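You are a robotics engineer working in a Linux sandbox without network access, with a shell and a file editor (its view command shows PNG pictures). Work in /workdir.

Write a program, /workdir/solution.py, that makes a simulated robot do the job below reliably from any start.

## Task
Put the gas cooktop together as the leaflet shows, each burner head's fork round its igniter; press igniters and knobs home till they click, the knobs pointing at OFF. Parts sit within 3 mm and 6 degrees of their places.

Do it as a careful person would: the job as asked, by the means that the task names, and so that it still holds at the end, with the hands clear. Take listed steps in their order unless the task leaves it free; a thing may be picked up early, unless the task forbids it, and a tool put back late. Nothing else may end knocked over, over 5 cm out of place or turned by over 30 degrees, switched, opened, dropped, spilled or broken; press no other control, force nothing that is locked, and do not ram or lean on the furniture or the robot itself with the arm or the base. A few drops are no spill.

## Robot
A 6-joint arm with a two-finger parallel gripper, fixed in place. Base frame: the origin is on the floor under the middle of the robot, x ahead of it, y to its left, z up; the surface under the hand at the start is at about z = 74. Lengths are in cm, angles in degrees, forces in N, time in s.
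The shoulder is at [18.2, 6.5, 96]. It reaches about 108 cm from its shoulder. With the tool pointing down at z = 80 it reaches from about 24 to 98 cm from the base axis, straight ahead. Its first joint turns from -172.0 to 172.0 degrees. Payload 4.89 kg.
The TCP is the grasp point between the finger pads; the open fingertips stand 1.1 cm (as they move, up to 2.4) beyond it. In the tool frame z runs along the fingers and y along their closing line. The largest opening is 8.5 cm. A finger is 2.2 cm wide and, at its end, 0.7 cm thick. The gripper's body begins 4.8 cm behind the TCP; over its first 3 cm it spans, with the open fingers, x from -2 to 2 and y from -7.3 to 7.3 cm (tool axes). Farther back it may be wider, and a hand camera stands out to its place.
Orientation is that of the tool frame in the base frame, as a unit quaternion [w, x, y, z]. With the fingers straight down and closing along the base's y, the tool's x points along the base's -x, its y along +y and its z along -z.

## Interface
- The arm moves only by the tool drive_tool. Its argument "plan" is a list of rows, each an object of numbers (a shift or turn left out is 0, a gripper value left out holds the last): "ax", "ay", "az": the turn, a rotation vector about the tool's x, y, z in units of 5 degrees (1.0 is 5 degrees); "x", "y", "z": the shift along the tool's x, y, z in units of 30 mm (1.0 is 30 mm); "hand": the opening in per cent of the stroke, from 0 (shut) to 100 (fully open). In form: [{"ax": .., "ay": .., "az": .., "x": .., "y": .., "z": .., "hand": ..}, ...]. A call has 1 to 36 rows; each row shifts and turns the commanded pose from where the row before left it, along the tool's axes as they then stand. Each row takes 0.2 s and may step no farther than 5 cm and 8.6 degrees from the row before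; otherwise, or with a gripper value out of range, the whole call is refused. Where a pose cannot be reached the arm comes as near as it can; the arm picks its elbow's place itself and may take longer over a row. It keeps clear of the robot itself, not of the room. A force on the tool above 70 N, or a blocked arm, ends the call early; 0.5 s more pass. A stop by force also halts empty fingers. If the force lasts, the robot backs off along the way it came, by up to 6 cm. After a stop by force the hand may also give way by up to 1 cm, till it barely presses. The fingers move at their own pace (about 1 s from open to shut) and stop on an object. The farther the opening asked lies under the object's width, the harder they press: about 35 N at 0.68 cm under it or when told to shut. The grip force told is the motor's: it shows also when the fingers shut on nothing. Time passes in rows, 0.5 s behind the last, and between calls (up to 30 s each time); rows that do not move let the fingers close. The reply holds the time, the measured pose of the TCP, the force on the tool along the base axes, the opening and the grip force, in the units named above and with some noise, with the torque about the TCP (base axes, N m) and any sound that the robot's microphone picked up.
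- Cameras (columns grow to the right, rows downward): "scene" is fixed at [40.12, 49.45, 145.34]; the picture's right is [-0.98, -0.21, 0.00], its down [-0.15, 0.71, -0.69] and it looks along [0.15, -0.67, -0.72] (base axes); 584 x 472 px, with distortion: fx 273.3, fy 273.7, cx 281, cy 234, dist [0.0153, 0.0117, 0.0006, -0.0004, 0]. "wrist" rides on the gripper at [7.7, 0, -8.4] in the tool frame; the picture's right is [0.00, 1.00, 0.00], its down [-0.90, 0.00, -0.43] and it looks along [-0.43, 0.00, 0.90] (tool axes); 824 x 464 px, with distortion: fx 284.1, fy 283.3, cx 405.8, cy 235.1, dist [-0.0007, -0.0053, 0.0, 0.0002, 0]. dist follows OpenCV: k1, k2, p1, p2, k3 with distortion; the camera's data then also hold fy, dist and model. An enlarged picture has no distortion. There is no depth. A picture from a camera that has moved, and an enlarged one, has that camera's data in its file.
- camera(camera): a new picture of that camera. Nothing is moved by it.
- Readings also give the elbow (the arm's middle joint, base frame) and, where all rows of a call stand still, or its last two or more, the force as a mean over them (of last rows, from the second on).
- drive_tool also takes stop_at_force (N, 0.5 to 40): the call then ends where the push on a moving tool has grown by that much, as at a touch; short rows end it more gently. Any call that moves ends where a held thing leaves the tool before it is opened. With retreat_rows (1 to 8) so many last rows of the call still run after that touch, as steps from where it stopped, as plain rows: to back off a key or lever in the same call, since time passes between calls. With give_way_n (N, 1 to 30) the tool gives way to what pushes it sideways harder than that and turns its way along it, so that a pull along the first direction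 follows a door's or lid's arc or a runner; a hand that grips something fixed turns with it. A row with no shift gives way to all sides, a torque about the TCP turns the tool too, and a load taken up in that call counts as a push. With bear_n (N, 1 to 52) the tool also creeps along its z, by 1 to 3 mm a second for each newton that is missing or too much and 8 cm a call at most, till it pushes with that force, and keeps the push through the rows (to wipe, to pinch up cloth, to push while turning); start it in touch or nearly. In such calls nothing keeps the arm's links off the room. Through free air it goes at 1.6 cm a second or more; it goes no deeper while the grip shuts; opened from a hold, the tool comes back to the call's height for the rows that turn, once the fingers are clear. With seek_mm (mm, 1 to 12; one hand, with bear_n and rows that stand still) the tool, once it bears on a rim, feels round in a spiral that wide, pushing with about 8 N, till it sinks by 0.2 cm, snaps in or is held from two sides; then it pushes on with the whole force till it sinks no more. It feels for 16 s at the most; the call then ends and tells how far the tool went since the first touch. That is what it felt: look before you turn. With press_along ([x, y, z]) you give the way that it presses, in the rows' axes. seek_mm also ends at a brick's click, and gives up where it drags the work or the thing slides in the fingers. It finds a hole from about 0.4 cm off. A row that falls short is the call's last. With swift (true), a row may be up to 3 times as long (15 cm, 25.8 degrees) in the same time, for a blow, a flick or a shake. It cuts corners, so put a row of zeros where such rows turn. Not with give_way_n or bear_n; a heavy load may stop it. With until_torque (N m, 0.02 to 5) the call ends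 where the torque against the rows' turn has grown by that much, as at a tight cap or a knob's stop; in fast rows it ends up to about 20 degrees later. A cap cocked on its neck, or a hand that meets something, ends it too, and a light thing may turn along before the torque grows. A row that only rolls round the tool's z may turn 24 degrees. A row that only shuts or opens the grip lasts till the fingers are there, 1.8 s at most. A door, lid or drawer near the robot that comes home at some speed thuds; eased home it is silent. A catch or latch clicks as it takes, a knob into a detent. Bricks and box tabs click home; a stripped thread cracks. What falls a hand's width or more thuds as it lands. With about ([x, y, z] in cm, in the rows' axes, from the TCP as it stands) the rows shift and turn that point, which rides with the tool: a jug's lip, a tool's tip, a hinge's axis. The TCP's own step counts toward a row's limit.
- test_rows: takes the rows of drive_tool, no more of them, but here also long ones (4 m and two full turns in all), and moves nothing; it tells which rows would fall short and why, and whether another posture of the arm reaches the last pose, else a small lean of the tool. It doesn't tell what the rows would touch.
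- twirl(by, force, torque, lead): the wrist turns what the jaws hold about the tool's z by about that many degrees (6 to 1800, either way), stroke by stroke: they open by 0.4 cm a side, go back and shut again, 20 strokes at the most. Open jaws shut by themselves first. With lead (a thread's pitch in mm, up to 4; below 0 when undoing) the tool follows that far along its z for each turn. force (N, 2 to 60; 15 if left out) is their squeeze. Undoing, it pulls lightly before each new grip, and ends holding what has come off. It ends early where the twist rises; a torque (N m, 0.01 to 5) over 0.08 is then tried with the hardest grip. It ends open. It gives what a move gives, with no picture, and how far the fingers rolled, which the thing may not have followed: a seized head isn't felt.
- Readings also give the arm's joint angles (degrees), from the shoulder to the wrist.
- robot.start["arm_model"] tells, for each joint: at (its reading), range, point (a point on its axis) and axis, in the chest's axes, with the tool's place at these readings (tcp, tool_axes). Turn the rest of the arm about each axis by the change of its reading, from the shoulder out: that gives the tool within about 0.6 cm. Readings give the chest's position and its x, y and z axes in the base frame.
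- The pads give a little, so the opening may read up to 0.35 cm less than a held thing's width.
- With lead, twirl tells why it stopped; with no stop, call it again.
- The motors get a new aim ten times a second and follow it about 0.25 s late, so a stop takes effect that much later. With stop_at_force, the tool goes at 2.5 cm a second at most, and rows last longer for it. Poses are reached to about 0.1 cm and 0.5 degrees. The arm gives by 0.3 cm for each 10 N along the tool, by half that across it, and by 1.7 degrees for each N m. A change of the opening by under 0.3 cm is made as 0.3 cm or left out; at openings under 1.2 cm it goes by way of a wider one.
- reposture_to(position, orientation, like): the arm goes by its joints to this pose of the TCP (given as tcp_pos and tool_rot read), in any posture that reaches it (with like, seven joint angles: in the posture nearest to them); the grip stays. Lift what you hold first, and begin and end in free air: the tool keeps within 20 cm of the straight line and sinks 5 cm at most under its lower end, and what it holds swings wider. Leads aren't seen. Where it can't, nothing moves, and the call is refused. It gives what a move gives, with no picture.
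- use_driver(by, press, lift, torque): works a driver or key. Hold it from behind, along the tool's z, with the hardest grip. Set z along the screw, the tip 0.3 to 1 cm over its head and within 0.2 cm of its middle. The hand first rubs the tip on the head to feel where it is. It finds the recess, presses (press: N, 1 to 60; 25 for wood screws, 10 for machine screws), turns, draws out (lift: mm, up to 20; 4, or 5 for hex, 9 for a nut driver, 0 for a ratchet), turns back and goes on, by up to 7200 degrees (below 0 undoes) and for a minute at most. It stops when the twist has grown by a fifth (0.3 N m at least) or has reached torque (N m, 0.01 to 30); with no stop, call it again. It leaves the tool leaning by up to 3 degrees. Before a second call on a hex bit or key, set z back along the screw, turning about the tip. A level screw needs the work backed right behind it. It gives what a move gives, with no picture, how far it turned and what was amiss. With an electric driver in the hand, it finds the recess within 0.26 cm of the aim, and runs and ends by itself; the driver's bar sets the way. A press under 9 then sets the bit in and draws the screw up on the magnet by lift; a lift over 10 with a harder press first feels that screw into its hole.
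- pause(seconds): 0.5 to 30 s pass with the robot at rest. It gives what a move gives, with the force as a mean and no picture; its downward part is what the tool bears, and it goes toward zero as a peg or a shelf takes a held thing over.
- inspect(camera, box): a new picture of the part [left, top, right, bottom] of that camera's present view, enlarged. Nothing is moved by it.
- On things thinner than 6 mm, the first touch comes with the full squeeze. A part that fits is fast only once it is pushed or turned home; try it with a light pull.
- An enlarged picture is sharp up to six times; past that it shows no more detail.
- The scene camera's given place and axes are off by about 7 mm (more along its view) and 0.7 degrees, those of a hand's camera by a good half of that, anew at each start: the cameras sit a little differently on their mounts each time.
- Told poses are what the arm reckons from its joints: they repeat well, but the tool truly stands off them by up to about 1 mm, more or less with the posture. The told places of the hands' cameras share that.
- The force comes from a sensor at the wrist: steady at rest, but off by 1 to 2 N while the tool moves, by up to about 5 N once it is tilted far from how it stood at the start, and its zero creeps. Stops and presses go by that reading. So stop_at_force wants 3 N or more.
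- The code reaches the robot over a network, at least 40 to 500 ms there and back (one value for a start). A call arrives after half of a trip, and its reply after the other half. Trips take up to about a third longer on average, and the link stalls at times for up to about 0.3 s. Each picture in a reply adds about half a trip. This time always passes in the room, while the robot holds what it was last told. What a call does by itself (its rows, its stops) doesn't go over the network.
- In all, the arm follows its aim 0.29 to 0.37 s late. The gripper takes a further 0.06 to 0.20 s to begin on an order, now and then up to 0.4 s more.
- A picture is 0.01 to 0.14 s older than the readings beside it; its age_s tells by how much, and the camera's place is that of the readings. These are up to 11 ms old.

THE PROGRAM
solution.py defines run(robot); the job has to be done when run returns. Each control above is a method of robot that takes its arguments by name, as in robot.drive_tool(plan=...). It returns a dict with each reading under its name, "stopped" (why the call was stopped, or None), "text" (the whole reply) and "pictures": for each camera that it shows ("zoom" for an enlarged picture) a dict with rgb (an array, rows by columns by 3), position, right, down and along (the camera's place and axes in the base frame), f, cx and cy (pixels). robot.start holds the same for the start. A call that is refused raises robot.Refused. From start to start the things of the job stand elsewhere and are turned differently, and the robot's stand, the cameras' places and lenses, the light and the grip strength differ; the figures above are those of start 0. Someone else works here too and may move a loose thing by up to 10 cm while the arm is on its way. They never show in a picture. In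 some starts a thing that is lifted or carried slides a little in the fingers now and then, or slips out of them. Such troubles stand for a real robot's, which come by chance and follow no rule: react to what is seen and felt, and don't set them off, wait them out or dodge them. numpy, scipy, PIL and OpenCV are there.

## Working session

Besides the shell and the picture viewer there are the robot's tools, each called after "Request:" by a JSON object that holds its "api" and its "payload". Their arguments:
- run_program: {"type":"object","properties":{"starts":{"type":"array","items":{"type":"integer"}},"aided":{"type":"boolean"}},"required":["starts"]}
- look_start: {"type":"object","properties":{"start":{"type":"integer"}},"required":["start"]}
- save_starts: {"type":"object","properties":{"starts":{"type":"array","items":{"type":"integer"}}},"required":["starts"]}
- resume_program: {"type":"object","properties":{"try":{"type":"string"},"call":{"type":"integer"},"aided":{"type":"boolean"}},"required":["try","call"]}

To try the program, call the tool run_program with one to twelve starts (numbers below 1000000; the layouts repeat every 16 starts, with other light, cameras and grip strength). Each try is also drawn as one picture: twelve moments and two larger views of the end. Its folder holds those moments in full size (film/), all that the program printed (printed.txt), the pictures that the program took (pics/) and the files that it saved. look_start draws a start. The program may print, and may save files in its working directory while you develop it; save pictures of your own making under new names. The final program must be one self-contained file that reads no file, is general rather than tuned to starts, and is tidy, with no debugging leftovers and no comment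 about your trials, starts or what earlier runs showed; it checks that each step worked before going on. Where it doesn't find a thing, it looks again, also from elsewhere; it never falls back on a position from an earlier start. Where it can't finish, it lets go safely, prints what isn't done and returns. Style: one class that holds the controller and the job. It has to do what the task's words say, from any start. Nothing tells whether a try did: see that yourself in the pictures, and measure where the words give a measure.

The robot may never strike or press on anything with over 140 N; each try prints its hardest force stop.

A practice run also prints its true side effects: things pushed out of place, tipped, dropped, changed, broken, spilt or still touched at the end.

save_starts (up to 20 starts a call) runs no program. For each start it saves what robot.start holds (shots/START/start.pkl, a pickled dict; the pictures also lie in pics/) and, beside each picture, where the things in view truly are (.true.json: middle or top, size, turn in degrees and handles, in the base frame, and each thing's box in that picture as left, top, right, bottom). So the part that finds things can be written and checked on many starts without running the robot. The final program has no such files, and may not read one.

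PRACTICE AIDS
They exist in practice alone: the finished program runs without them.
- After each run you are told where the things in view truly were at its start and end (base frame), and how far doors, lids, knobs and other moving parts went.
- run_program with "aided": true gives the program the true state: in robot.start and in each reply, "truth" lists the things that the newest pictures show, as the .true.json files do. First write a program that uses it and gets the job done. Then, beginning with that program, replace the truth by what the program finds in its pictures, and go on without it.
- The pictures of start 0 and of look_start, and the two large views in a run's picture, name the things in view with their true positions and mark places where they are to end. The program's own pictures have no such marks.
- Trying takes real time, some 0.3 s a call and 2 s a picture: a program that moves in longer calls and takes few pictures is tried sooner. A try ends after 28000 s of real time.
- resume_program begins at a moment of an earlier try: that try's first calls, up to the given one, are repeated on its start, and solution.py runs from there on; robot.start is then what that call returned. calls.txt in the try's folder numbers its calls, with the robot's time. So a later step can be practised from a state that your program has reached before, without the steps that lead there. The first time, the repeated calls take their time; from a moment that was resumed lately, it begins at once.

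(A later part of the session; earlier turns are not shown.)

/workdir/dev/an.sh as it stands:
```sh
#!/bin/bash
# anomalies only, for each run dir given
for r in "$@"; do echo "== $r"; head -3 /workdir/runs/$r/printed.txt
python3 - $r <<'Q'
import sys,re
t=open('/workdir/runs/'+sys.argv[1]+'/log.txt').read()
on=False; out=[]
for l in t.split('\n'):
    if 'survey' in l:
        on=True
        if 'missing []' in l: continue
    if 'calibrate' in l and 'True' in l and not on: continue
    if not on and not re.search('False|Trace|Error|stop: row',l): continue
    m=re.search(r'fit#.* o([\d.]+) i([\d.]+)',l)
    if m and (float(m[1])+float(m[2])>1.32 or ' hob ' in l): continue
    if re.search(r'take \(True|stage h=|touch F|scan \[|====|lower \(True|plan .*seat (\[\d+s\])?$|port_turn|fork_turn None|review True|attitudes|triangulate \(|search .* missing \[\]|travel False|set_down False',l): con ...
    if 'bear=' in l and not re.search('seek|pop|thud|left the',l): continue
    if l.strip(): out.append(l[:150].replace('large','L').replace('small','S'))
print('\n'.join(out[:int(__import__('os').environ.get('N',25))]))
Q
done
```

Request:
{"api": "run_program", "payload": {"starts": [39,41,46,47,48,52]}}

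```text
start 39: the program ran to its end; ended at 720 s after 366 calls; force stops 0; side effects: none; picture: runs/032_start39/film.png
truly, at the start (base frame, cm): two-burner cooktop body middle [70.0, -21.8, 77.6], turned -135.0 degrees; large drip ring middle [96.1, 17.9, 74.6], turned 8.0 degrees; large burner head middle [98.4, -14.1, 75.0], turned -165.0 degrees; large flame cap middle [92.2, -7.2, 74.7], turned 134.0 degrees; pan support middle [107.9, 0.7, 76.7], turned 145.0 degrees; chrome bezel middle [81.5, 0.4, 74.4], turned -102.0 degrees; small drip ring middle [33.6, -33.6, 74.6], turned -25.0 degrees; small burner head middle [57.7, -41.0, 75.0], turned 129.0 degrees; small flame cap middle [69.3, -60.7, 74.7], turned -20.0 degrees; pan support middle [46.3, -52.1, 76.7], turned -138.0 degrees; chrome bezel middle [51.4, -34.1, 74.4], turned 145.0 degrees; gas knob middle [74.3, 4.2, 75.5], turned -77.0 degrees; white igniter middle [54.7, -8.5, 74.6], turned 6.0 degrees; gas knob middle [45.5, -20.0, 75.5], turned 74.0 degrees; white igniter middle [51.2, -16.4, 74.6], turned -78.0 degrees; igniter holder middle [57.8, -9.6, 74.8], turned -135.0 degrees
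truly, at the end (base frame, cm): two-burner cooktop body middle [70.0, -21.8, 77.6], turned -135.0 degrees; large drip ring middle [78.4, -18.7, 79.6], turned -22.0 degrees; large burner head middle [78.4, -19.3, 81.0], turned -90.0 degrees; large flame cap middle [78.4, -18.6, 82.1], turned 104.0 degrees; pan support middle [78.4, -18.6, 81.7], turned 135.0 degrees; chrome bezel middle [69.9, -10.1, 79.4], turned -132.0 degrees; small drip ring middle [66.8, -30.2, 79.6], turned 6.0 degrees; small burner head middle [66.8, -30.9, 81.0], turned -90.0 degrees; small flame cap middle [66.9, -30.2, 82.1], turned 55.0 degrees; pan support middle [66.8, -30.2, 81.7], turned -135.0 degrees; chrome bezel middle [58.3, -21.6, 79.4], turned -110.0 degrees; gas knob middle [69.9, -10.1, 81.4], turned -135.0 degrees; white igniter middle [66.8, -33.5, 81.4], turned 0.0 degrees; gas knob middle [58.3, -21.7, 81.4], turned -136.0 degrees; white igniter middle [78.4, -22.4, 81.4], turned -142.0 degrees; igniter holder middle [57.8, -9.6, 74.8], turned -135.0 degrees

start 41: the program ran to its end; ended at 756 s after 360 calls; force stops 0; side effects: none; picture: runs/032_start41/film.png
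truly, at the start (base frame, cm): two-burner cooktop body middle [70.0, -28.9, 77.6], turned -135.0 degrees; large drip ring middle [96.5, 5.8, 74.6], turned -102.0 degrees; large burner head middle [76.0, 4.1, 75.0], turned -79.0 degrees; large flame cap middle [82.2, -7.5, 74.7], turned -107.0 degrees; pan support middle [111.6, -15.1, 76.7], turned -100.0 degrees; chrome bezel middle [93.9, -31.9, 74.4], turned 106.0 degrees; small drip ring middle [40.7, -58.3, 74.6], turned 128.0 degrees; small burner head middle [61.3, -55.9, 75.0], turned -71.0 degrees; small flame cap middle [52.5, -44.4, 74.7], turned 93.0 degrees; pan support middle [54.5, -69.7, 76.7], turned 126.0 degrees; chrome bezel middle [32.7, -44.7, 74.4], turned -159.0 degrees; gas knob middle [66.0, -8.9, 75.5], turned -112.0 degrees; white igniter middle [52.7, -14.9, 74.6], turned -150.0 degrees; gas knob middle [39.3, -35.3, 75.5], turned 61.0 degrees; white igniter middle [48.9, -27.7, 74.6], turned -173.0 degrees; igniter holder middle [57.8, -16.6, 74.8], turned -135.0 degrees
truly, at the end (base frame, cm): two-burner cooktop body middle [70.0, -28.9, 77.6], turned -135.0 degrees; large drip ring middle [78.4, -25.7, 79.6], turned -134.0 degrees; large burner head middle [78.4, -26.3, 81.0], turned -90.0 degrees; large flame cap middle [78.4, -25.7, 82.1], turned -167.0 degrees; pan support middle [78.4, -25.7, 81.7], turned -135.0 degrees; chrome bezel middle [69.9, -17.3, 79.4], turned 121.0 degrees; small drip ring middle [66.8, -37.3, 79.6], turned 158.0 degrees; small burner head middle [66.8, -37.9, 81.0], turned -90.0 degrees; small flame cap middle [66.8, -37.2, 82.1], turned 153.0 degrees; pan support middle [66.8, -37.4, 81.7], turned 135.0 degrees; chrome bezel middle [58.3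, -28.9, 79.4], turned -129.0 degrees; gas knob middle [69.9, -17.2, 81.4], turned -136.0 degrees; white igniter middle [78.4, -29.4, 81.4], turned -150.0 degrees; gas knob middle [58.3, -28.8, 81.4], turned -135.0 degrees; white igniter middle [66.8, -40.5, 81.4], turned -91.0 degrees; igniter holder middle [57.8, -16.6, 74.8], turned -135.0 degrees

start 46: the program ran to its end; ended at 656 s after 360 calls; force stops 0; side effects: none; picture: runs/032_start46/film.png
truly, at the start (base frame, cm): two-burner cooktop body middle [76.5, -23.7, 77.6], turned -127.0 degrees; large drip ring middle [95.7, 14.0, 74.6], turned 116.0 degrees; large burner head middle [102.9, -12.6, 75.0], turned 175.0 degrees; large flame cap middle [91.5, -3.4, 74.7], turned -128.0 degrees; pan support middle [110.0, 2.3, 76.7], turned 43.0 degrees; chrome bezel middle [85.5, 1.2, 74.4], turned 129.0 degrees; small drip ring middle [46.9, -39.3, 74.6], turned 62.0 degrees; small burner head middle [68.4, -50.6, 75.0], turned -66.0 degrees; small flame cap middle [62.3, -43.3, 74.7], turned 111.0 degrees; pan support middle [64.9, -69.2, 76.7], turned 81.0 degrees; chrome bezel middle [52.9, -18.6, 74.4], turned -42.0 degrees; gas knob middle [81.6, 9.1, 75.5], turned 165.0 degrees; white igniter middle [71.2, -2.8, 74.6], turned 83.0 degrees; gas knob middle [43.2, -25.8, 75.5], turned 146.0 degrees; white igniter middle [64.9, -2.4, 74.6], turned 9.0 degrees
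truly, at the end (base frame, cm): two-burner cooktop body middle [76.5, -23.7, 77.6], turned -127.0 degrees; large drip ring middle [84.4, -19.2, 79.6], turned 90.0 degrees; large burner head middle [84.5, -20.0, 81.0], turned -81.0 degrees; large flame cap middle [84.3, -19.3, 82.1], turned -165.0 degrees; pan support middle [84.4, -19.3, 81.7], turned -36.0 degrees; chrome bezel middle [74.7, -12.2, 79.4], turned 123.0 degrees; small drip ring middle [74.6, -32.5, 79.6], turned 86.0 degrees; small burner head middle [74.7, -33.2, 81.0], turned -81.0 degrees; small flame cap middle [74.5, -32.5, 82.1], turned 165.0 degrees; pan support middle [74.7, -32.6, 81.7], turned 143.0 degrees; chrome bezel middle [64.9, -25.4, 79.4], turned -49.0 degrees; gas knob middle [74.7, -12.2, 81.4], turned -126.0 degrees; white igniter middle [75.1, -35.7, 81.4], turned -166.0 degrees; gas knob middle [64.9, -25.4, 81.4], turned -126.0 degrees; white igniter middle [84.9, -23.0, 81.4], turned -143.0 degrees; igniter holder middle [64.8, -9.5, 74.8], turned -135.0 degrees
truly, parts that move: red mailer right inner wall turns from 90 (shut) to 0 (open) degrees: 0 at the start, 0 to 0 on the way, 0 at the end

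start 47: the program ran to its end; ended at 627 s after 329 calls; force stops 0; side effects: none; picture: runs/032_start47/film.png
truly, at the start (base frame, cm): two-burner cooktop body middle [72.5, -24.5, 77.6], turned -134.0 degrees; large drip ring middle [87.2, 19.1, 74.6], turned 135.0 degrees; large burner head middle [94.1, -5.2, 75.0], turned -155.0 degrees; large flame cap middle [73.2, 4.3, 74.7], turned 179.0 degrees; pan support middle [108.3, 5.5, 76.7], turned 126.0 degrees; chrome bezel middle [64.4, -0.6, 74.4], turned 90.0 degrees; small drip ring middle [30.1, -45.1, 74.6], turned -146.0 degrees; small burner head middle [60.2, -49.6, 75.0], turned 72.0 degrees; small flame cap middle [57.2, -41.6, 74.7], turned 44.0 degrees; pan support middle [47.5, -65.8, 76.7], turned 163.0 degrees; chrome bezel middle [42.6, -39.4, 74.4], turned 112.0 degrees; gas knob middle [78.0, 10.6, 75.5], turned -59.0 degrees; white igniter middle [57.9, -4.8, 74.6], turned -148.0 degrees; gas knob middle [40.1, -29.8, 75.5], turned -25.0 degrees; white igniter middle [66.3, -8.5, 74.6], turned -92.0 degrees; poaching cup middle [29.9, -81.7, 76.3], turned -75.0 degrees
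truly, at the end (base frame, cm): two-burner cooktop body middle [72.5, -24.5, 77.6], turned -134.0 degrees; large drip ring middle [80.9, -21.2, 79.6], turned 105.0 degrees; large burner head middle [80.8, -21.9, 81.0], turned -90.0 degrees; large flame cap middle [80.9, -21.3, 82.1], turned 149.0 degrees; pan support middle [80.8, -21.3, 81.7], turned 46.0 degrees; chrome bezel middle [72.3, -12.9, 79.4], turned 76.0 degrees; small drip ring middle [69.4, -33.0, 79.6], turned -101.0 degrees; small burner head middle [69.3, -33.7, 81.0], turned -89.0 degrees; small flame cap middle [69.4, -32.9, 82.1], turned 119.0 degrees; pan support middle [69.4, -33.0, 81.7], turned -134.0 degrees; chrome bezel middle [60.8, -24.6, 79.4], turned 127.0 degrees; gas knob middle [72.3, -12.8, 81.4], turned -135.0 degrees; white igniter middle [69.4, -36.2, 81.4], turned -66.0 degrees; gas knob middle [60.8, -24.6, 81.4], turned -135.0 degrees; white igniter middle [80.9, -25.0, 81.4], turned -158.0 degrees; gas cooktop leaflet middle [87.8, -49.3, 87.3], turned -140.0 degrees
truly, parts that move: red mailer right inner wall turns from 90 (shut) to 0 (open) degrees: 0 at the start, 0 to 0 on the way, 0 at the end; red mailer right back ear turns from 90 (shut) to 0 (open) degrees: 0 at the start, 0 to 0 on the way, 0 at the end

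start 48: the program ran to its end; ended at 544 s after 331 calls; force stops 0; side effects: none; picture: runs/032_start48/film.png
truly, at the start (base frame, cm): two-burner cooktop body middle [65.8, -28.5, 77.6], turned -135.0 degrees; large drip ring middle [82.5, 16.3, 74.6], turned -15.0 degrees; large burner head middle [83.6, -6.7, 75.0], turned 146.0 degrees; large flame cap middle [68.0, 9.8, 74.7], turned -135.0 degrees; pan support middle [96.0, -0.4, 76.7], turned 44.0 degrees; chrome bezel middle [71.9, 0.1, 74.4], turned 148.0 degrees; small drip ring middle [21.6, -38.8, 74.6], turned 72.0 degrees; small burner head middle [58.1, -52.7, 75.0], turned 33.0 degrees; small flame cap middle [52.2, -47.5, 74.7], turned -17.0 degrees; pan support middle [36.6, -54.1, 76.7], turned 87.0 degrees; chrome bezel middle [39.4, -34.5, 74.4], turned 5.0 degrees; gas knob middle [65.6, -3.8, 75.5], turned 21.0 degrees; white igniter middle [56.9, -13.1, 74.6], turned -63.0 degrees; gas knob middle [46.9, -22.9, 75.5], turned -40.0 degrees; white igniter middle [53.7, -15.2, 74.6], turned 155.0 degrees; igniter holder middle [50.7, -9.5, 74.8], turned -135.0 degrees
truly, at the end (base frame, cm): two-burner cooktop body middle [65.8, -28.5, 77.6], turned -135.0 degrees; large drip ring middle [74.3, -25.2, 79.6], turned -45.0 degrees; large burner head middle [74.2, -26.0, 81.0], turned -89.0 degrees; large flame cap middle [74.3, -25.3, 82.1], turned -180.0 degrees; pan support middle [74.2, -25.3, 81.7], turned 45.0 degrees; chrome bezel middle [65.6, -16.8, 79.4], turned 134.0 degrees; small drip ring middle [62.7, -36.9, 79.6], turned 117.0 degrees; small burner head middle [62.7, -37.7, 81.0], turned -90.0 degrees; small flame cap middle [62.7, -36.9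, 82.1], turned 58.0 degrees; pan support middle [62.7, -37.0, 81.7], turned 135.0 degrees; chrome bezel middle [54.2, -28.6, 79.4], turned -9.0 degrees; gas knob middle [65.7, -16.8, 81.4], turned -135.0 degrees; white igniter middle [74.2, -29.0, 81.4], turned -92.0 degrees; gas knob middle [54.2, -28.5, 81.4], turned -135.0 degrees; white igniter middle [62.7, -40.2, 81.4], turned -161.0 degrees; gas cooktop leaflet middle [91.5, -45.0, 87.3], turned -117.0 degrees

start 52: the program ran to its end; ended at 584 s after 346 calls; force stops 0; side effects: none; picture: runs/032_start52/film.png
truly, at the start (base frame, cm): two-burner cooktop body middle [81.0, -38.4, 77.6], turned 52.0 degrees; large drip ring middle [100.4, 7.9, 74.6], turned -179.0 degrees; large burner head middle [100.1, -23.1, 75.0], turned 154.0 degrees; large flame cap middle [93.4, -16.5, 74.7], turned 122.0 degrees; pan support middle [112.4, -9.4, 76.7], turned -55.0 degrees; chrome bezel middle [88.1, -4.0, 74.4], turned 51.0 degrees; small drip ring middle [44.5, -47.4, 74.6], turned 146.0 degrees; small burner head middle [57.9, -52.3, 75.0], turned -36.0 degrees; small flame cap middle [76.3, -68.3, 74.7], turned 17.0 degrees; pan support middle [53.8, -75.9, 76.7], turned -38.0 degrees; chrome bezel middle [52.7, -35.1, 74.4], turned -104.0 degrees; gas knob middle [79.7, -6.6, 75.5], turned 73.0 degrees; white igniter middle [88.7, -12.9, 74.6], turned -132.0 degrees; gas knob middle [59.4, -29.1, 75.5], turned 104.0 degrees; white igniter middle [67.4, -27.3, 74.6], turned 96.0 degrees; igniter holder middle [68.4, -20.2, 74.8], turned -135.0 degrees
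truly, at the end (base frame, cm): two-burner cooktop body middle [81.0, -38.4, 77.6], turned 52.0 degrees; large drip ring middle [73.0, -42.5, 79.6], turned -172.0 degrees; large burner head middle [72.9, -41.8, 81.0], turned 97.0 degrees; large flame cap middle [73.0, -42.4, 82.1], turned 69.0 degrees; pan support middle [83.1, -29.6, 81.7], turned -128.0 degrees; chrome bezel middle [92.6, -37.0, 79.4], turned 43.0 degrees; small drip ring middle [83.2, -29.5, 79.6], turned -179.0 degrees; small burner head middle [83.1, -28.9, 81.0], turned 97.0 degrees; small flame cap middle [83.1, -29.6, 82.1], turned 39.0 degrees; pan support middle [73.0, -42.5, 81.7], turned -38.0 degrees; chrome bezel middle [82.4, -49.9, 79.4], turned -97.0 degrees; gas knob middle [92.6, -37.0, 81.4], turned 51.0 degrees; white igniter middle [82.7, -26.4, 81.4], turned 127.0 degrees; gas knob middle [82.5, -49.9, 81.4], turned 51.0 degrees; white igniter middle [72.6, -38.8, 81.4], turned 154.0 degrees; igniter holder middle [68.4, -20.2, 74.8], turned -135.0 degrees
truly, parts that move: red mailer right inner wall turns from 90 (shut) to 0 (open) degrees: 0 at the start, 0 to 0 on the way, 0 at the end
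```

```bash
cd /workdir; dev/an.sh 032_start{39,41,46,47,48,52}
```

```text
== 032_start39
#79 plan igniter at (1.0 -20.0 -4.41 tilt 90) cost inf  
#102 plan igniter at (1.0 -20.0 -4.41 tilt 90) cost inf  
#102 way_out ('(1.86 -20.67 -1.41|161.8 78.9 -0.0)', array([-0.55, -0.71])) 
#113 lose LOST igniter at (0.4 -20.7 -4.36 tilt 90) 
#113 roll_out True 
#117 examine ('(0.6 -20.4 -4.40 tilt 90)', 'flat', '') [6s]
#117 plan igniter at (0.6 -20.4 -4.40 tilt 90) cost inf  
#117 way_out ('(1.72 -20.84 -1.40|162.2 78.1 -0.0)', array([-0.62, -0.78])) 
#128 lose LOST igniter at (-0.0 -21.2 -4.36 tilt 90) 
#128 roll_out True 
#132 examine ('(0.1 -21.1 -4.40 tilt 90)', 'flat', '') [6s]
#132 plan igniter at (0.1 -21.1 -4.40 tilt 90) cost 3.1 w1.2 tilt 0->0 open 1.8 STAGE (22.1 -14.3 -4.40 tilt 90) 
#305 take (False, 'w', 4.91) 
== 032_start41
#53 lose LOST L drip ring at (-43.2 -6.0 -4.96 tilt 0) 
#53 take (False, 'w', 0.0) 
#55 examine False 
   fit#58 S drip ring d=(0.02 -0.04 0.01|0.0 0.0 0.0) o0.29 i0.23 s1.00 g0.04 
#112 plan igniter at (14.6 -16.3 -4.40 tilt 90) cost 3.6 w1.2 tilt 30->30 open 2.2 STAGE (26.0 -10.0 -4.40 tilt 90) [3s]
   #142 bear=8 seek=3 stop: row 8: it sank and bears again, or is held from two sides F [0.4, 1.0, 0.3] w 1.16 z 82.99 
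#217 plan pan support at (-39.1 19.5 -4.98 tilt 0) cost 4.1 w5.3 tilt 50->50 open 7.1 STAGE (-28.4 10.1 -5.00 tilt 0) 
== 032_start46
   #49  stop: row 9: the held thing left the tool F [-0.3, 0.5, 0.7] w 0.0 z 80.62 
#52 lose LOST L drip ring at (-31.1 -3.8 -1.14 tilt 0) 
   fit#55 S drip ring d=(-0.24 -0.17 0.00|0.0 0.0 0.0) o0.32 i0.29 s1.00 g0.04 
#89 plan igniter at (-14.2 -17.2 -4.40 tilt 90) cost 3.3 w1.2 tilt 15->15 open 2.2 STAGE (-20.6 -18.5 -4.40 tilt 90) 
   #224  stop: row 8: the held thing left the tool F [1.0, -1.7, -0.3] w 0.4 z 86.02 
#227 lose LOST pan support at (-30.3 9.5 0.52 tilt 6) 
== 032_start47
#95 plan igniter at (-3.3 -24.5 -4.40 tilt 90) cost 4.9 w2.9 tilt 0->30 open 4.7 STAGE (13.5 -20.7 -4.40 tilt 90) [5s]
== 032_start48
#95 plan igniter at (-0.8 -18.6 -4.41 tilt 90) cost 3.2 w1.2 tilt 0->0 open 3.0 STAGE (-6.7 -17.8 -4.40 tilt 90) 
   #125 bear=8 seek=3 stop: row 8: it sank and bears again, or is held from two sides F [-2.4, 0.4, 0.6] w 1.2 z 82.95 
== 032_start52
#73 plan igniter at (0.8 17.8 -4.42 tilt 90) cost 2.9 w1.2 tilt 0->0 open 3.0 STAGE (-11.9 17.7 -4.40 tilt 90) 
#108 plan igniter at (24.3 9.5 -4.40 tilt 90) cost 2.7 w1.2 tilt 0->0 open 2.2 STAGE (32.9 7.9 -4.40 tilt 90) 
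```

```bash
cd /workdir && ls && cat dev/build.sh && wc -l src/*.py && cat src/a_geom.py
```

```text
__pycache__
dev
pics
runs
shots
solution.py
src
src_v1
start0
t_over.py
v
#!/bin/bash
# usage: build.sh [hook [extra]]
cd /workdir; cat src/*.py > dev/sol.py; cat dev/sol.py ${1:+dev/$1.py} ${2:+dev/$2.py} > solution.py; python3 -m py_compile solution.py
  516 src/a_geom.py
  235 src/b_arm.py
  506 src/c_see.py
  562 src/d_job.py
 1819 total
"""Puts the two-burner gas cooktop together in the order of its leaflet.

Lengths are in cm and angles in degrees; poses are 4 x 4 matrices. Everything is
found by fitting the edges of solid models to pictures of the hand camera.
"""
from functools import lru_cache
from itertools import product
from types import SimpleNamespace as Record

import cv2
import numpy as np
from numpy.linalg import inv, norm
from scipy.ndimage import median_filter
from scipy.spatial import cKDTree
from scipy.spatial.transform import Rotation

# ---------------------------------------------------------------- poses

UP = np.array([0.0, 0.0, 1.0])


def pose(xyz=(0, 0, 0), turn=(0, 0, 0)):
    matrix = np.eye(4)
    matrix[:3, :3] = cv2.Rodrigues(np.radians(np.array(turn, float)))[0]
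    matrix[:3, 3] = xyz
    return matrix


def spin(angle):
    return pose(turn=(0, 0, angle))


def pitch(angle):
    return pose(turn=(0, angle, 0))


def raised(matrix, height):
    return pose((0, 0, height)) @ matrix


def carry(matrix, points):
    return np.asarray(points, float) @ matrix[:3, :3].T + matrix[:3, 3]


def unit(vectors):
    return vectors / np.maximum(norm(vectors, axis=-1, keepdims=True), 1e-12)


def heading(vector):
    return np.degrees(np.arctan2(vector[1], vector[0]))


def between(a, b):
    return np.degrees(np.arccos(np.clip(unit(a) @ unit(b), -1, 1)))


def turn_of(matrix):
    return Rotation.from_matrix(matrix[:3, :3]).as_rotvec(degrees=True)


def facing(azimuth, tilt=0.0):
    """Fingers down, the camera looking towards azimuth, the fingertips swung that way by tilt."""
    return spin(azimuth) @ pitch(180 - tilt)


# ---------------------------------------------------------------- solid models
# A shape is a list of solids. A "lathe" is a profile of (radius, height) turned about an upright
# axis, a "block" is a box, a "mass" is a box without sharp edges and a "mark" a painted patch.


def lathe(profile, at=(0, 0)):
    return "lathe", np.array([*at, 0.0]), np.array(profile, float)


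def box(a, b, sort="block"):
    return sort, np.minimum(a, b).astype(float), np.maximum(a, b).astype(float)


def tube(bore, radius, low, high, bevel_in, bevel_out, at=(0, 0)):
    return lathe([(radius, low), (radius, high - bevel_out), (radius - bevel_out, high),
                  (bore + bevel_in, high), (bore, high - bevel_in), (bore, low)], at)


def peg(radius, low, high, bevel, at=(0, 0)):
    return lathe([(radius, low), (radius, high - bevel), (radius - bevel, high), (0, high)], at)


def ring_shape(r):
    return [lathe([(r, 0), (r, 1.16), (r - 0.2, 1.16), (r - 0.48, 0.41), (r - 1.42, 0.41),
                   (r - 1.61, 0.84), (r - 1.81, 0.84), (r - 1.81, 0)])]


def head_shape(r):
    crown = lathe([(0, 0), (1.85, 0), (1.85, 0.85), (r, 0.85), (r, 2.02), (r - 0.04, 2.06),
                   (r - 0.5, 2.06), (r - 0.6, 1.96), (r - 0.6, 1.47), (0, 1.47)])
    return [crown] + [box((r - 0.3, s * 0.73, 0.92), (r + 1.4, s * 1.03, 1.35)) for s in (-1, 1)]


def cap_shape(r):
    return [lathe([(0, 0), (r - 0.7, 0), (r - 0.7, 0.55), (r, 0.55), (r, 1.12), (r - 0.08, 1.23),
                   (0, 1.4)])]


def support_shape():
    bars = [((-6.75, 6.75, 1.6), (7.45, 7.45, 2.42)), ((-0.33, 6.75, 2.42), (0.33, 7.45, 4.33)),
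            ((-0.33, 2.2, 4.33), (0.33, 7.46, 5.32))]
    shape = []
    for quarter in map(spin, (0, 90, 180, 270)):
        shape += [box(*carry(quarter, corners)) for corners in bars]
        shape.append(lathe([(0, 0), (0.37, 0), (0.445, 0.08), (0.445, 1.6)],
                           carry(quarter, (7.1, 7.1, 0))[:2]))
    return shape


def hob_shape():
    shape = [box((-16.98, -12.42, -0.08), (16.98, 12.06, 0)),
             box((-16.9, -12.35, -DECK), (16.9, 12.0, -0.1), "mass")]
    for burner in BURNERS:
        shape += [tube(0.55, 0.89, 0, 0.44, 0.08, 0.02, burner.centre + corner)
                  for corner in product((-7.1, 7.1), repeat=2)]
        shape += [peg(burner.disc, 0, 0.8, 0.15, burner.centre),
                  tube(1.97, 2.39, 0.8, 1.79, 0.09, 0.04, burner.centre),
                  peg(0.295, 0.8, 1.08, 0.09, burner.centre),
                  tube(0.345, 0.595, 0.8, 1.78, 0.055, 0.01, burner.socket),
                  peg(1.195, 0, 0.845, 0.09, burner.valve),
                  peg(0.295, 0.845, 2.245, 0.095, burner.valve)]
    return shape


def reach_of(width):
    """How far the fingertips stand beyond the TCP at this opening."""
    return np.sqrt(5.749 ** 2 - (width / 2 - 0.565) ** 2) - 3.3


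def hand_shape(width):
    """The fingers as the hand camera sees them, in the tool frame."""
    y, tip = width / 2, reach_of(width)
    shape = [box((-2, -7, -10), (2, 7, -6.3), "mass")]
    for s in (-1, 1):
        shape += [box((-1.1, s * y, tip - 3.75), (1.1, s * (y + 0.69), tip)),
                  box((-0.8, s * (y + 0.7), tip - 3.8), (0.8, s * (y + 1.6), tip), "mass"),
                  box((-1.6, s * (y + 0.1), -7), (1.6, s * (y + 3.4), tip - 3.85), "mass"),
                  box((-1.9, s * y, -7), (1.9, s * 7.3, tip - 6), "mass")]
    return shape


@lru_cache(maxsize=None)
def hand_points(width, tip):
    """Points on the skin of the fingertips, and on the rest of the hand, in the tool frame."""
    y = width / 2
    section = [(0, 0), (0.35, 0), (0.7, 0), (1.0, 0.3), (1.2, 0.6), (1.3, 1.1), (1.35, 1.6),
               (1.4, 2.2), (1.45, 2.8), (1.5, 3.4)]
    section += [(out, back) for out in (0, 0.7) for back in np.arange(0.4, 3.8, 0.4)]
    tips = [(x * (1.0 if out <= 0.7 else 0.7), s * (y + out), tip - back)
            for x in np.linspace(-1.1, 1.1, 7) for s in (-1, 1) for out, back in section]
    link = [(y + out, tip - 3.9) for out in (0.3, 1.0, 1.8, 2.5)]
    link += list(np.linspace((y + 3.1, tip - 4.6), (6.2 + y / 4, -6.3), 5))
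    link += [(out, -6) for out in (0, 1.5, 3)] + [(6.8, -8.5)]
    rest = [(x, s * out, z) for x in (-1.8, -0.6, 0.6, 1.8) for s in (-1, 1) for out, z in link]
    rest += [(4 * np.cos(a), 4 * np.sin(a), z) for a in np.arange(12) * np.pi / 6
             for z in (-10.3, -13, -16, -20)]
    rest += list(product((-5.6, -3), (-2.5, 0, 2.5), (-8.3, -10.3, -12.4)))
    rest += list(product((6.5, 8.3, 10.1), (-2.5, 0, 2.5), (-8.3, -10, -11.8)))
    return np.array(tips), np.array(rest, float)


# ---------------------------------------------------------------- the kit
# The cooktop's frame lies on its steel deck: x to the right, y away from the knobs.

TABLE = 74.0
DECK = 5.0
PORTS = 28
BURNERS = [Record(size=size, centre=np.array([x, 3.55]), disc=disc, crown=crown,
                  socket=np.array([x, 3.55]) + (crown + 0.85) / np.sqrt(2),
                  valve=np.array([x, -8.45]))
           for size, x, disc, crown in (("large", -8.2, 4.6, 2.9), ("small", 8.2, 4.1, 2.4))]
HOB = hob_shape()
LEAFLET = [box((-21, 0, 0), (21, 0.2, 30))]
LEAFLET_LEAN = pose(turn=(-28, 0, 0))


def kind(shape, colour, radius, height, period, count=1, rest=np.eye(4)):
    """period: the turn after which it looks the same (0: any); rest: how it lies on a flat top."""
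    return Record(shape=shape, colour=colour, radius=radius, height=height, period=period,
                  count=count, rest=rest)


KINDS = {
    "large drip ring": kind(ring_shape(6.5), "black", 6.5, 1.16, 0),
    "small drip ring": kind(ring_shape(6.0), "black", 6.0, 1.16, 0),
    "large burner head": kind(head_shape(2.89), "brass", 2.9, 2.06, 360),
    "small burner head": kind(head_shape(2.39), "brass", 2.4, 2.06, 360),
    "large flame cap": kind(cap_shape(2.89), "black", 2.9, 1.4, 0),
    "small flame cap": kind(cap_shape(2.39), "black", 2.4, 1.4, 0),
    "igniter": kind([lathe([(0, -0.9), (0.2, -0.9), (0.295, -0.8), (0.295, 0), (0.595, 0),
                            (0.595, 1.46), (0.445, 1.61), (0.075, 1.61), (0.075, 2.0), (0, 2.0)])],
                    "white", 1.0, 2.0, 0, 2, pose((-0.45, 0, 0.6), (0, -90, 0))),
    "pan support": kind(support_shape(), "black", 7.5, 5.32, 90, 2),
    "bezel": kind([tube(1.27, 2.5, 0, 0.76, 0.135, 0.065)], "chrome", 2.5, 0.76, 0, 2),
    "knob": kind([peg(1.89, 0, 1.68, 0.1), box((-0.58, -1.79, 1.68), (0.58, 1.79, 2.98)),
                  box((-0.155, 0.3, 2.985), (0.155, 1.7, 2.985), "mark")],
                 "black", 1.9, 2.98, 360, 2),
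    "holder": kind([box((-5.5, -1.8, 0), (5.5, 1.8, 1.55))]
                   + [lathe([(0.385, 1.555), (0, 1.555)], (x, 0)) for x in (-3, 3)],
                   "wood", 1.8, 1.55, 180),
}

# The leaflet's steps: the part, where it goes, its height and turn there, the height at which it
# first meets the cooktop, and whether it has to be pressed till it clicks.
STEPS = [("{} drip ring", "centre", 0.0, 0, 1.8, False),
         ("igniter", "socket", 1.78, 0, 2.7, True),
         ("{} burner head", "centre", 0.94, 45, 2.9, False),
         ("{} flame cap", "centre", 2.45, 0, 3.3, False),
         ("pan support", "centre", 0.0, 0, 0.9, False),
         ("bezel", "valve", 0.0, 0, 1.2, False),
         ("knob", "valve", 0.85, 0, 2.3, True)]
SEATS = [Record(name=name.format(burner.size), size=burner.size, entry=entry - height, clicks=clicks,
                place=pose((*getattr(burner, where), height), (0, 0, turn)))
         for name, where, height, turn, entry, clicks in STEPS for burner in BURNERS]

# ---------------------------------------------------------------- rays and edges


def cast(shape, eye, rays):
    """The distance along each ray from the eye to the shape (infinite for a miss)."""
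    nearest = np.full(len(rays), np.inf)
    with np.errstate(all="ignore"):
        for sort, a, b in shape:
            if sort == "lathe":
                o = eye - a
                dd, od, oo = (rays[:, :2] ** 2).sum(1), rays[:, :2] @ o[:2], o[:2] @ o[:2]
                near = np.flatnonzero(oo - od ** 2 / dd <= b[:, 0].max() ** 2)
                dd, od, dz, hit = dd[near], od[near], rays[near, 2], nearest[near]
                for (r0, z0), (r1, z1) in zip(b[:-1], b[1:]):
                    if z0 == z1:
                        t = (z0 - o[2]) / dz
                        rr = oo + 2 * t * od + t * t * dd
                        on = (t > 0) & ((rr - r0 * r0) * (rr - r1 * r1) <= 0)
                        hit = np.where(on, np.minimum(hit, t), hit)
                        continue
                    slope = (r1 - r0) / (z1 - z0)
                    r = r0 + slope * (o[2] - z0)
                    qa, qb = dd - (slope * dz) ** 2, od - r * slope * dz
                    root = np.sqrt(qb * qb - qa * (oo - r * r))
                    for t in ((-qb - root) / qa, (-qb + root) / qa):
                        z = o[2] + t * dz
                        hit = np.where((t > 0) & ((z - z0) * (z - z1) <= 0), np.minimum(hit, t), hit)
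                nearest[near] = hit
            elif sort != "mark":
                t0, t1 = (a - eye) / rays, (b - eye) / rays
                enter, leave = np.minimum(t0, t1).max(1), np.maximum(t0, t1).min(1)
                nearest = np.where((enter <= leave) & (enter > 0), np.minimum(nearest, enter), nearest)
    return nearest


def circle(centre, radius, gap):
    angles = np.linspace(0, 2 * np.pi, max(12, int(2 * np.pi * radius / gap)), endpoint=False) + 0.1
    out = np.column_stack([np.cos(angles), np.sin(angles), 0 * angles])
    return centre + radius * out, np.cross(UP, out)


def line(a, b, gap):
    count = max(2, int(norm(b - a) / gap))
    shares = 0.06 + 0.88 * (np.arange(count) + 0.5) / count
    return a + shares[:, None] * (b - a), np.tile(unit(b - a), (count, 1))


def edges_of(shape, eye, gap):
    """Points on the edges that show from the eye, their tangents, and which are on the outline."""
    pieces = []
    for sort, a, b in shape:
        if sort == "lathe":
            pieces += [circle(a + z * UP, r, gap) for r, z in b if r > 0]
            o = eye - a
            for (r0, z0), (r1, z1) in zip(b[:-1], b[1:]):
                if r0 == r1 and z1 > z0 + 0.15:
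                    spread = np.degrees(np.arccos(r0 / max(r0, norm(o[:2]))))
                    for side in (-spread, spread):
                        foot = a + r0 * spin(heading(o) + side)[:3, 0]
                        pieces.append(line(foot + z0 * UP, foot + z1 * UP, gap))
        elif sort != "mass":
            for corner, axis in product(set(product(*zip(a, b))), range(3)):
                if corner[axis] == a[axis] and b[axis] > a[axis] + 0.25:
                    pieces.append(line(np.array(corner), np.where(np.arange(3) == axis, b, corner), gap))
    points, tangents = map(np.vstack, zip(*pieces))
    rays = points - eye
    distance, across = norm(rays, axis=1), np.cross(unit(rays), tangents)
    left, right = (cast(shape, eye, unit(rays + s * unit(across))) for s in (-0.012, 0.012))
    shows = ((np.maximum(left, right) > distance - 0.06) & (np.minimum(left, right) < distance + 0.6)
             & (norm(across, axis=1) > 0.25))
    return points[shows], tangents[shows], (np.isinf(left) | np.isinf(right))[shows]


@lru_cache(maxsize=None)
def hull_of(name):
    """Points all over a part's edges."""
    eyes = [(1.0, 1, 900), (1.0, 1, -900), (900.0, 1, 1), (-900.0, 1, 1)]
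    gap = 0.15 + KINDS[name].radius / 10
    return np.vstack([edges_of(KINDS[name].shape, np.array(eye), gap)[0] for eye in eyes])


def stencil_of(shape):
    """Level edges of an upright shape for the coarse search: point, tangent, low and high end."""
    pieces = []
    for sort, a, b in shape:
        if sort == "lathe":
            walls = [(r0, min(z0, z1), max(z0, z1)) for (r0, z0), (r1, z1) in zip(b[:-1], b[1:])
                     if r0 == r1 and (r0 == b[:, 0].max() or z1 < z0) and r0 > 0.5]
            pieces += [(*circle(a, r, max(0.45, r / 5)), low, high) for r, low, high in walls]
        elif sort == "block" and (b - a)[:2].max() > 1:
            corners = np.array([a, (b[0], a[1], 0), b, (a[0], b[1], 0)]) * (1, 1, 0)
            pieces += [(*line(p, q, max(0.5, norm(q - p) / 9)), a[2], b[2])
                       for p, q in zip(corners, np.roll(corners, 1, 0)) if norm(q - p) > 1]
    return np.array([(*p[:2], heading(t), low, high) for points, tangents, low, high in pieces
                     for p, t in zip(points, tangents)])


def middle_of(name):
    """The middle of a part's height on its axis."""
    return np.array([0, 0, (hull_of(name)[:, 2].min() + hull_of(name)[:, 2].max()) / 2])


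def turned(stencil, period, step):
    """An upright stencil at each turn, as (attitude, stencil)."""
    return [(spin(turn), np.column_stack([stencil[:, :2] @ spin(turn)[:2, :2].T, stencil[:, 2] + turn,
                                          stencil[:, 3:]]))
            for turn in np.arange(0, max(period, 1), step)]


@lru_cache(maxsize=None)
def aspects_of(name):
    """A part's edges from all sides, as (attitude, points, tangents) for an eye straight above."""
    model, aspects = KINDS[name], []
    for tilt in range(0, 181 if model.radius < 5 else 85, 12):
        count = 1 + int(model.period * np.sin(np.radians(tilt)) / 25)
        for turn in np.arange(count) * model.period / count:
            attitude = pitch(tilt) @ spin(turn) @ pose(-middle_of(name))
            points, tangents, outline = edges_of(model.shape, carry(inv(attitude), 36 * UP), 0.2)
            picks = np.concatenate([group[::1 + len(group) // 32]
                                    for group in map(np.flatnonzero, (outline, ~outline))])
            aspects.append((attitude, carry(attitude, points[picks]), tangents[picks] @ attitude[:3, :3].T))
    return aspects


def tumbled(name, sight):
    """A part's stencils in all attitudes, about its middle, for an eye in the direction sight."""
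    lean = pose(turn=unit(np.cross(UP, sight)) * between(UP, sight))
    stencils = []
    for (attitude, points, tangents), turn in product(aspects_of(name), range(0, 360, 15)):
        frame = lean @ spin(turn)
        points, tangents = carry(frame, points), carry(frame, tangents)
        slopes = heading((tangents - tangents[:, 2:] * sight / sight[2]).T)
        if KINDS[name].radius < 5 or (frame @ attitude)[2, 2] > 0.55:
            stencils.append((frame @ attitude, np.column_stack([points[:, :2], slopes, points[:, [2, 2]]])))
    return stencils


def laid_flat(name, place, level):
    """The pose in which a part that lies about like this rests on a level top."""
    model = KINDS[name]
    middle = carry(place, middle_of(name))
    guide = np.argmax(np.abs(model.rest[0, :3]))
    flat = spin(heading(place[:3, guide] * model.rest[0, guide])) @ model.rest
    return pose((*(middle - carry(flat, middle_of(name)))[:2], level)) @ flat


# ---------------------------------------------------------------- grips


def grip(width, point, azimuth, tilt, side, cost, depth=0.0, drop=0.0):
    """A hold in the part's frame: the point lies depth behind the pads' end, side off their middle.

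    drop is how far above its seat the fingers have to let the part go.
    """
    tool = pose(point) @ facing(azimuth, tilt) @ pose((-side, 0, depth - reach_of(width)))
    return Record(width=width, tool=tool, tilt=tilt, cost=cost, drop=drop, righting=depth > 0.3)


def upright_grips(width, at, low, azimuths, slide, cost=0.0, drop=0.0, most=40):
    """Holds from above; a tilted pad keeps its lower corner at the height low."""
    grips = []
    for azimuth, tilt in product(azimuths, sorted(range(-most, most + 1, 10), key=abs)):
        side = slide * np.sign(tilt)
        height = low + (1.1 - abs(side)) * abs(np.sin(np.radians(tilt)))
        grips.append(grip(width, (*at, height), azimuth, tilt, side, cost + abs(tilt) / 15, drop=drop))
    return grips


def righting_grips(width, height, azimuths):
    """Holds across the rim from the side or from below, for a part that has fallen over."""
    return [grip(width, (0, 0, height), azimuth, sign * tilt, side, abs(side) - depth + 1, depth)
            for azimuth, sign, tilt in product(azimuths, (1, -1), (50, 65, 80, 95, 110, 120))
            for side, depth in ((0, 0.9), (0, 0.4), (0.8, 0.35), (-0.8, 0.35))]


def igniter_grips():
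    """High holds for within a fork, slanting ones for lying and standing, steep and endwise ones for lying."""
    grips = [grip(1.19, (0, 0, 0.9 + abs(tilt) / 80), 0, tilt, side, 6)
             for tilt, side in product((0, 15, -15, 30, -30), (0.5, -0.5))]
    for slant, height in product((30, 35, 40, 45, 50), (0.35, 0.55)):
        side = 0.48 / np.cos(np.radians(slant)) - 1.1
        cost = abs(slant - 35) / 25 + 2 * (height - 0.35)
        grips += [grip(1.19, (0, 0, height), 180, slant, side, cost),
                  grip(1.19, (0, 0, height), 0, -slant, -side, cost + 0.5)]
    for lean, way in product((0, 15, -15, 30, -30), (1, -1)):
        side, depth = 0.6 * np.sign(lean), 0.48 - 0.5 * abs(np.sin(np.radians(lean)))
        grips.append(grip(1.19, (-depth, 0, 0.75), 90 + 90 * way, way * (90 + lean), way * side,
                          abs(lean) / 30))
    for azimuth, side in product((90, -90), (0, 0.7, -0.7)):
        endwise = grip(2.9, (0, 0, 0), azimuth, 0, side, 4 + abs(side), depth=0.3)
        endwise.tool = pose((0, 0, 0.55), (0, 90, 0)) @ endwise.tool
        grips.append(endwise)
    return grips


def clear_of(name, grips):
    """The grips in which the fingers meet the part with their pads only."""
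    def clear(hold):
        x, y, z = np.abs(carry(inv(hold.tool), hull_of(name)) + (0, 0, 10)).T
        return not ((x < 1.3) & (y > hold.width / 2 + 0.03) & (z < 10.1 + reach_of(hold.width))).any()
    return list(filter(clear, grips))


ALL_ROUND = range(0, 360, 15)
GRIPS = {"igniter": igniter_grips(),
         "pan support": (upright_grips(5.26, (4.83, 0), 4.1, (90, 270), 0.55, most=50)
                         + upright_grips(0.66, (3.3, 0), 4.1, (0, 180), 0, cost=2.5, most=30)),
         "bezel": upright_grips(5.0, (0, 0), 0.13, (0,), 0.6) + righting_grips(5.0, 0.38, (0,)),
         "knob": (upright_grips(1.16, (0, 0), 1.78, (90, 270), 0)
                  + upright_grips(3.78, (0, 0), 0.3, ALL_ROUND[::2], 0.3, cost=1.5)
                  + righting_grips(3.78, 0.84, ALL_ROUND))}
for burner in BURNERS:
    across, head = 2 * burner.crown, burner.size + " burner head"
    GRIPS[burner.size + " drip ring"] = upright_grips(1.92, (0, burner.disc + 0.94), 0.38, (0, 180), 0.4,
                                                      drop=0.52)
    GRIPS[head] = clear_of(head, upright_grips(across, (0, 0), 0.95, ALL_ROUND, 0.3)
                           + upright_grips(across, (0, 0), 1.47, (75, 105, 255, 285), 0.9, cost=2.5)
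                           + righting_grips(across, 1.44, ALL_ROUND))
    GRIPS[burner.size + " flame cap"] = (upright_grips(across, (0, 0), 0.62, (0,), 0.6)
                                         + righting_grips(across, 0.84, (0,)))

# ---------------------------------------------------------------- pictures

BINS = 8


def to_pixels(picture, points):
    """Projects points that are given in the camera's frame."""
    depth = np.maximum(points[..., 2], 0.1)
    x, y = points[..., 0] / depth, points[..., 1] / depth
    k1, k2, p1, p2, k3 = picture.dist
    rr = np.minimum(x * x + y * y, 4)
    gain = 1 + rr * (k1 + rr * (k2 + rr * k3))
    bent = (x * gain + 2 * p1 * x * y + p2 * (rr + 2 * x * x),
            y * gain + 2 * p2 * x * y + p1 * (rr + 2 * y * y))
    return np.stack(bent, -1) * picture.focal + picture.centre


def to_rays(picture, pixels):
    (fx, fy), (cx, cy) = picture.focal, picture.centre
    lens = np.array([[fx, 0, cx], [0, fy, cy], [0, 0, 1]])
    flat = cv2.undistortPoints(np.array(pixels, float).reshape(-1, 1, 2), lens, picture.dist)[:, 0]
    return unit(np.column_stack([flat, np.ones(len(flat))]))


def inside(picture, pixels):
    return ((pixels > 3) & (pixels < picture.size - 4)).all(-1)


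def sample(image, pixels):
    return cv2.remap(image, pixels.astype(np.float32), None, cv2.INTER_LINEAR, borderMode=cv2.BORDER_REPLICATE)


def contrast(steps):
    """Brightness and colour steps as one edge strength."""
    grey = steps.mean(-1)
    return np.sqrt(grey ** 2 + 2 * ((steps - grey[..., None]) ** 2).sum(-1))


def edges_across(picture, pixels, normals, reach):
    """The offsets and weights of the picture's edges along each normal."""
    steps = np.arange(-reach - 2, reach + 3)
    grid = pixels[:, None] + steps[None, :, None] * normals[:, None]
    along = normals[:, None, ::-1] * (1, -1)
    tones = sum(sample(picture.tone, grid + s * along) for s in (-1.5, 0, 1.5)) / 3
    strength = contrast((tones[:, 2:] - tones[:, :-2]) / 2)
    left, middle, right = strength[:, :-2], strength[:, 1:-1], strength[:, 2:]
    peak = (middle >= left) & (middle > right)
    shift = 0.5 * (left - right) / np.minimum(left - 2 * middle + right, -1e-9)
    return (steps[2:-2] + np.where(peak, shift, 0),
            np.where(peak, middle ** 2 / (middle ** 2 + 0.025 ** 2), 0))


def edge_pixels(picture):
    """The picture's edge pixels and their directions."""
    dx, dy = (cv2.Sobel(picture.tone, cv2.CV_32F, *order, scale=1 / 8) for order in ((1, 0), (0, 1)))
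    channel = (dx * dx + dy * dy).argmax(2)[..., None]
    dx, dy = (np.take_along_axis(d, channel, 2)[..., 0] for d in (dx, dy))
    found = cv2.Canny((dx * 2000).astype(np.int16), (dy * 2000).astype(np.int16), 36, 70,
                      L2gradient=True)
    v, u = np.nonzero(found)
    return np.column_stack([u, v]).astype(float), unit(np.column_stack([-dy[v, u], dx[v, u]]))


def brass_specks(picture, scale):
    """The middles of small yellow patches; scale is in pixels to the cm."""
    yellow = picture.colour[..., 0] - picture.colour[..., 2]
    size = 2 * int(0.8 * scale) + 1
    speck = cv2.morphologyEx(yellow, cv2.MORPH_TOPHAT, np.ones((size, size), np.uint8))
    found = []
    for limit in (0.33, 0.2):
        _, _, stats, middles = cv2.connectedComponentsWithStats(((speck > limit) & (yellow > 0.45)).astype(np.uint8))
        area = stats[:, cv2.CC_STAT_AREA] / scale ** 2
        found += [middle for middle in middles[(area > 0.12) & (area < 1.3)]
                  if all(norm(middle - other) > 0.5 * scale for other in found)]
    return found
```

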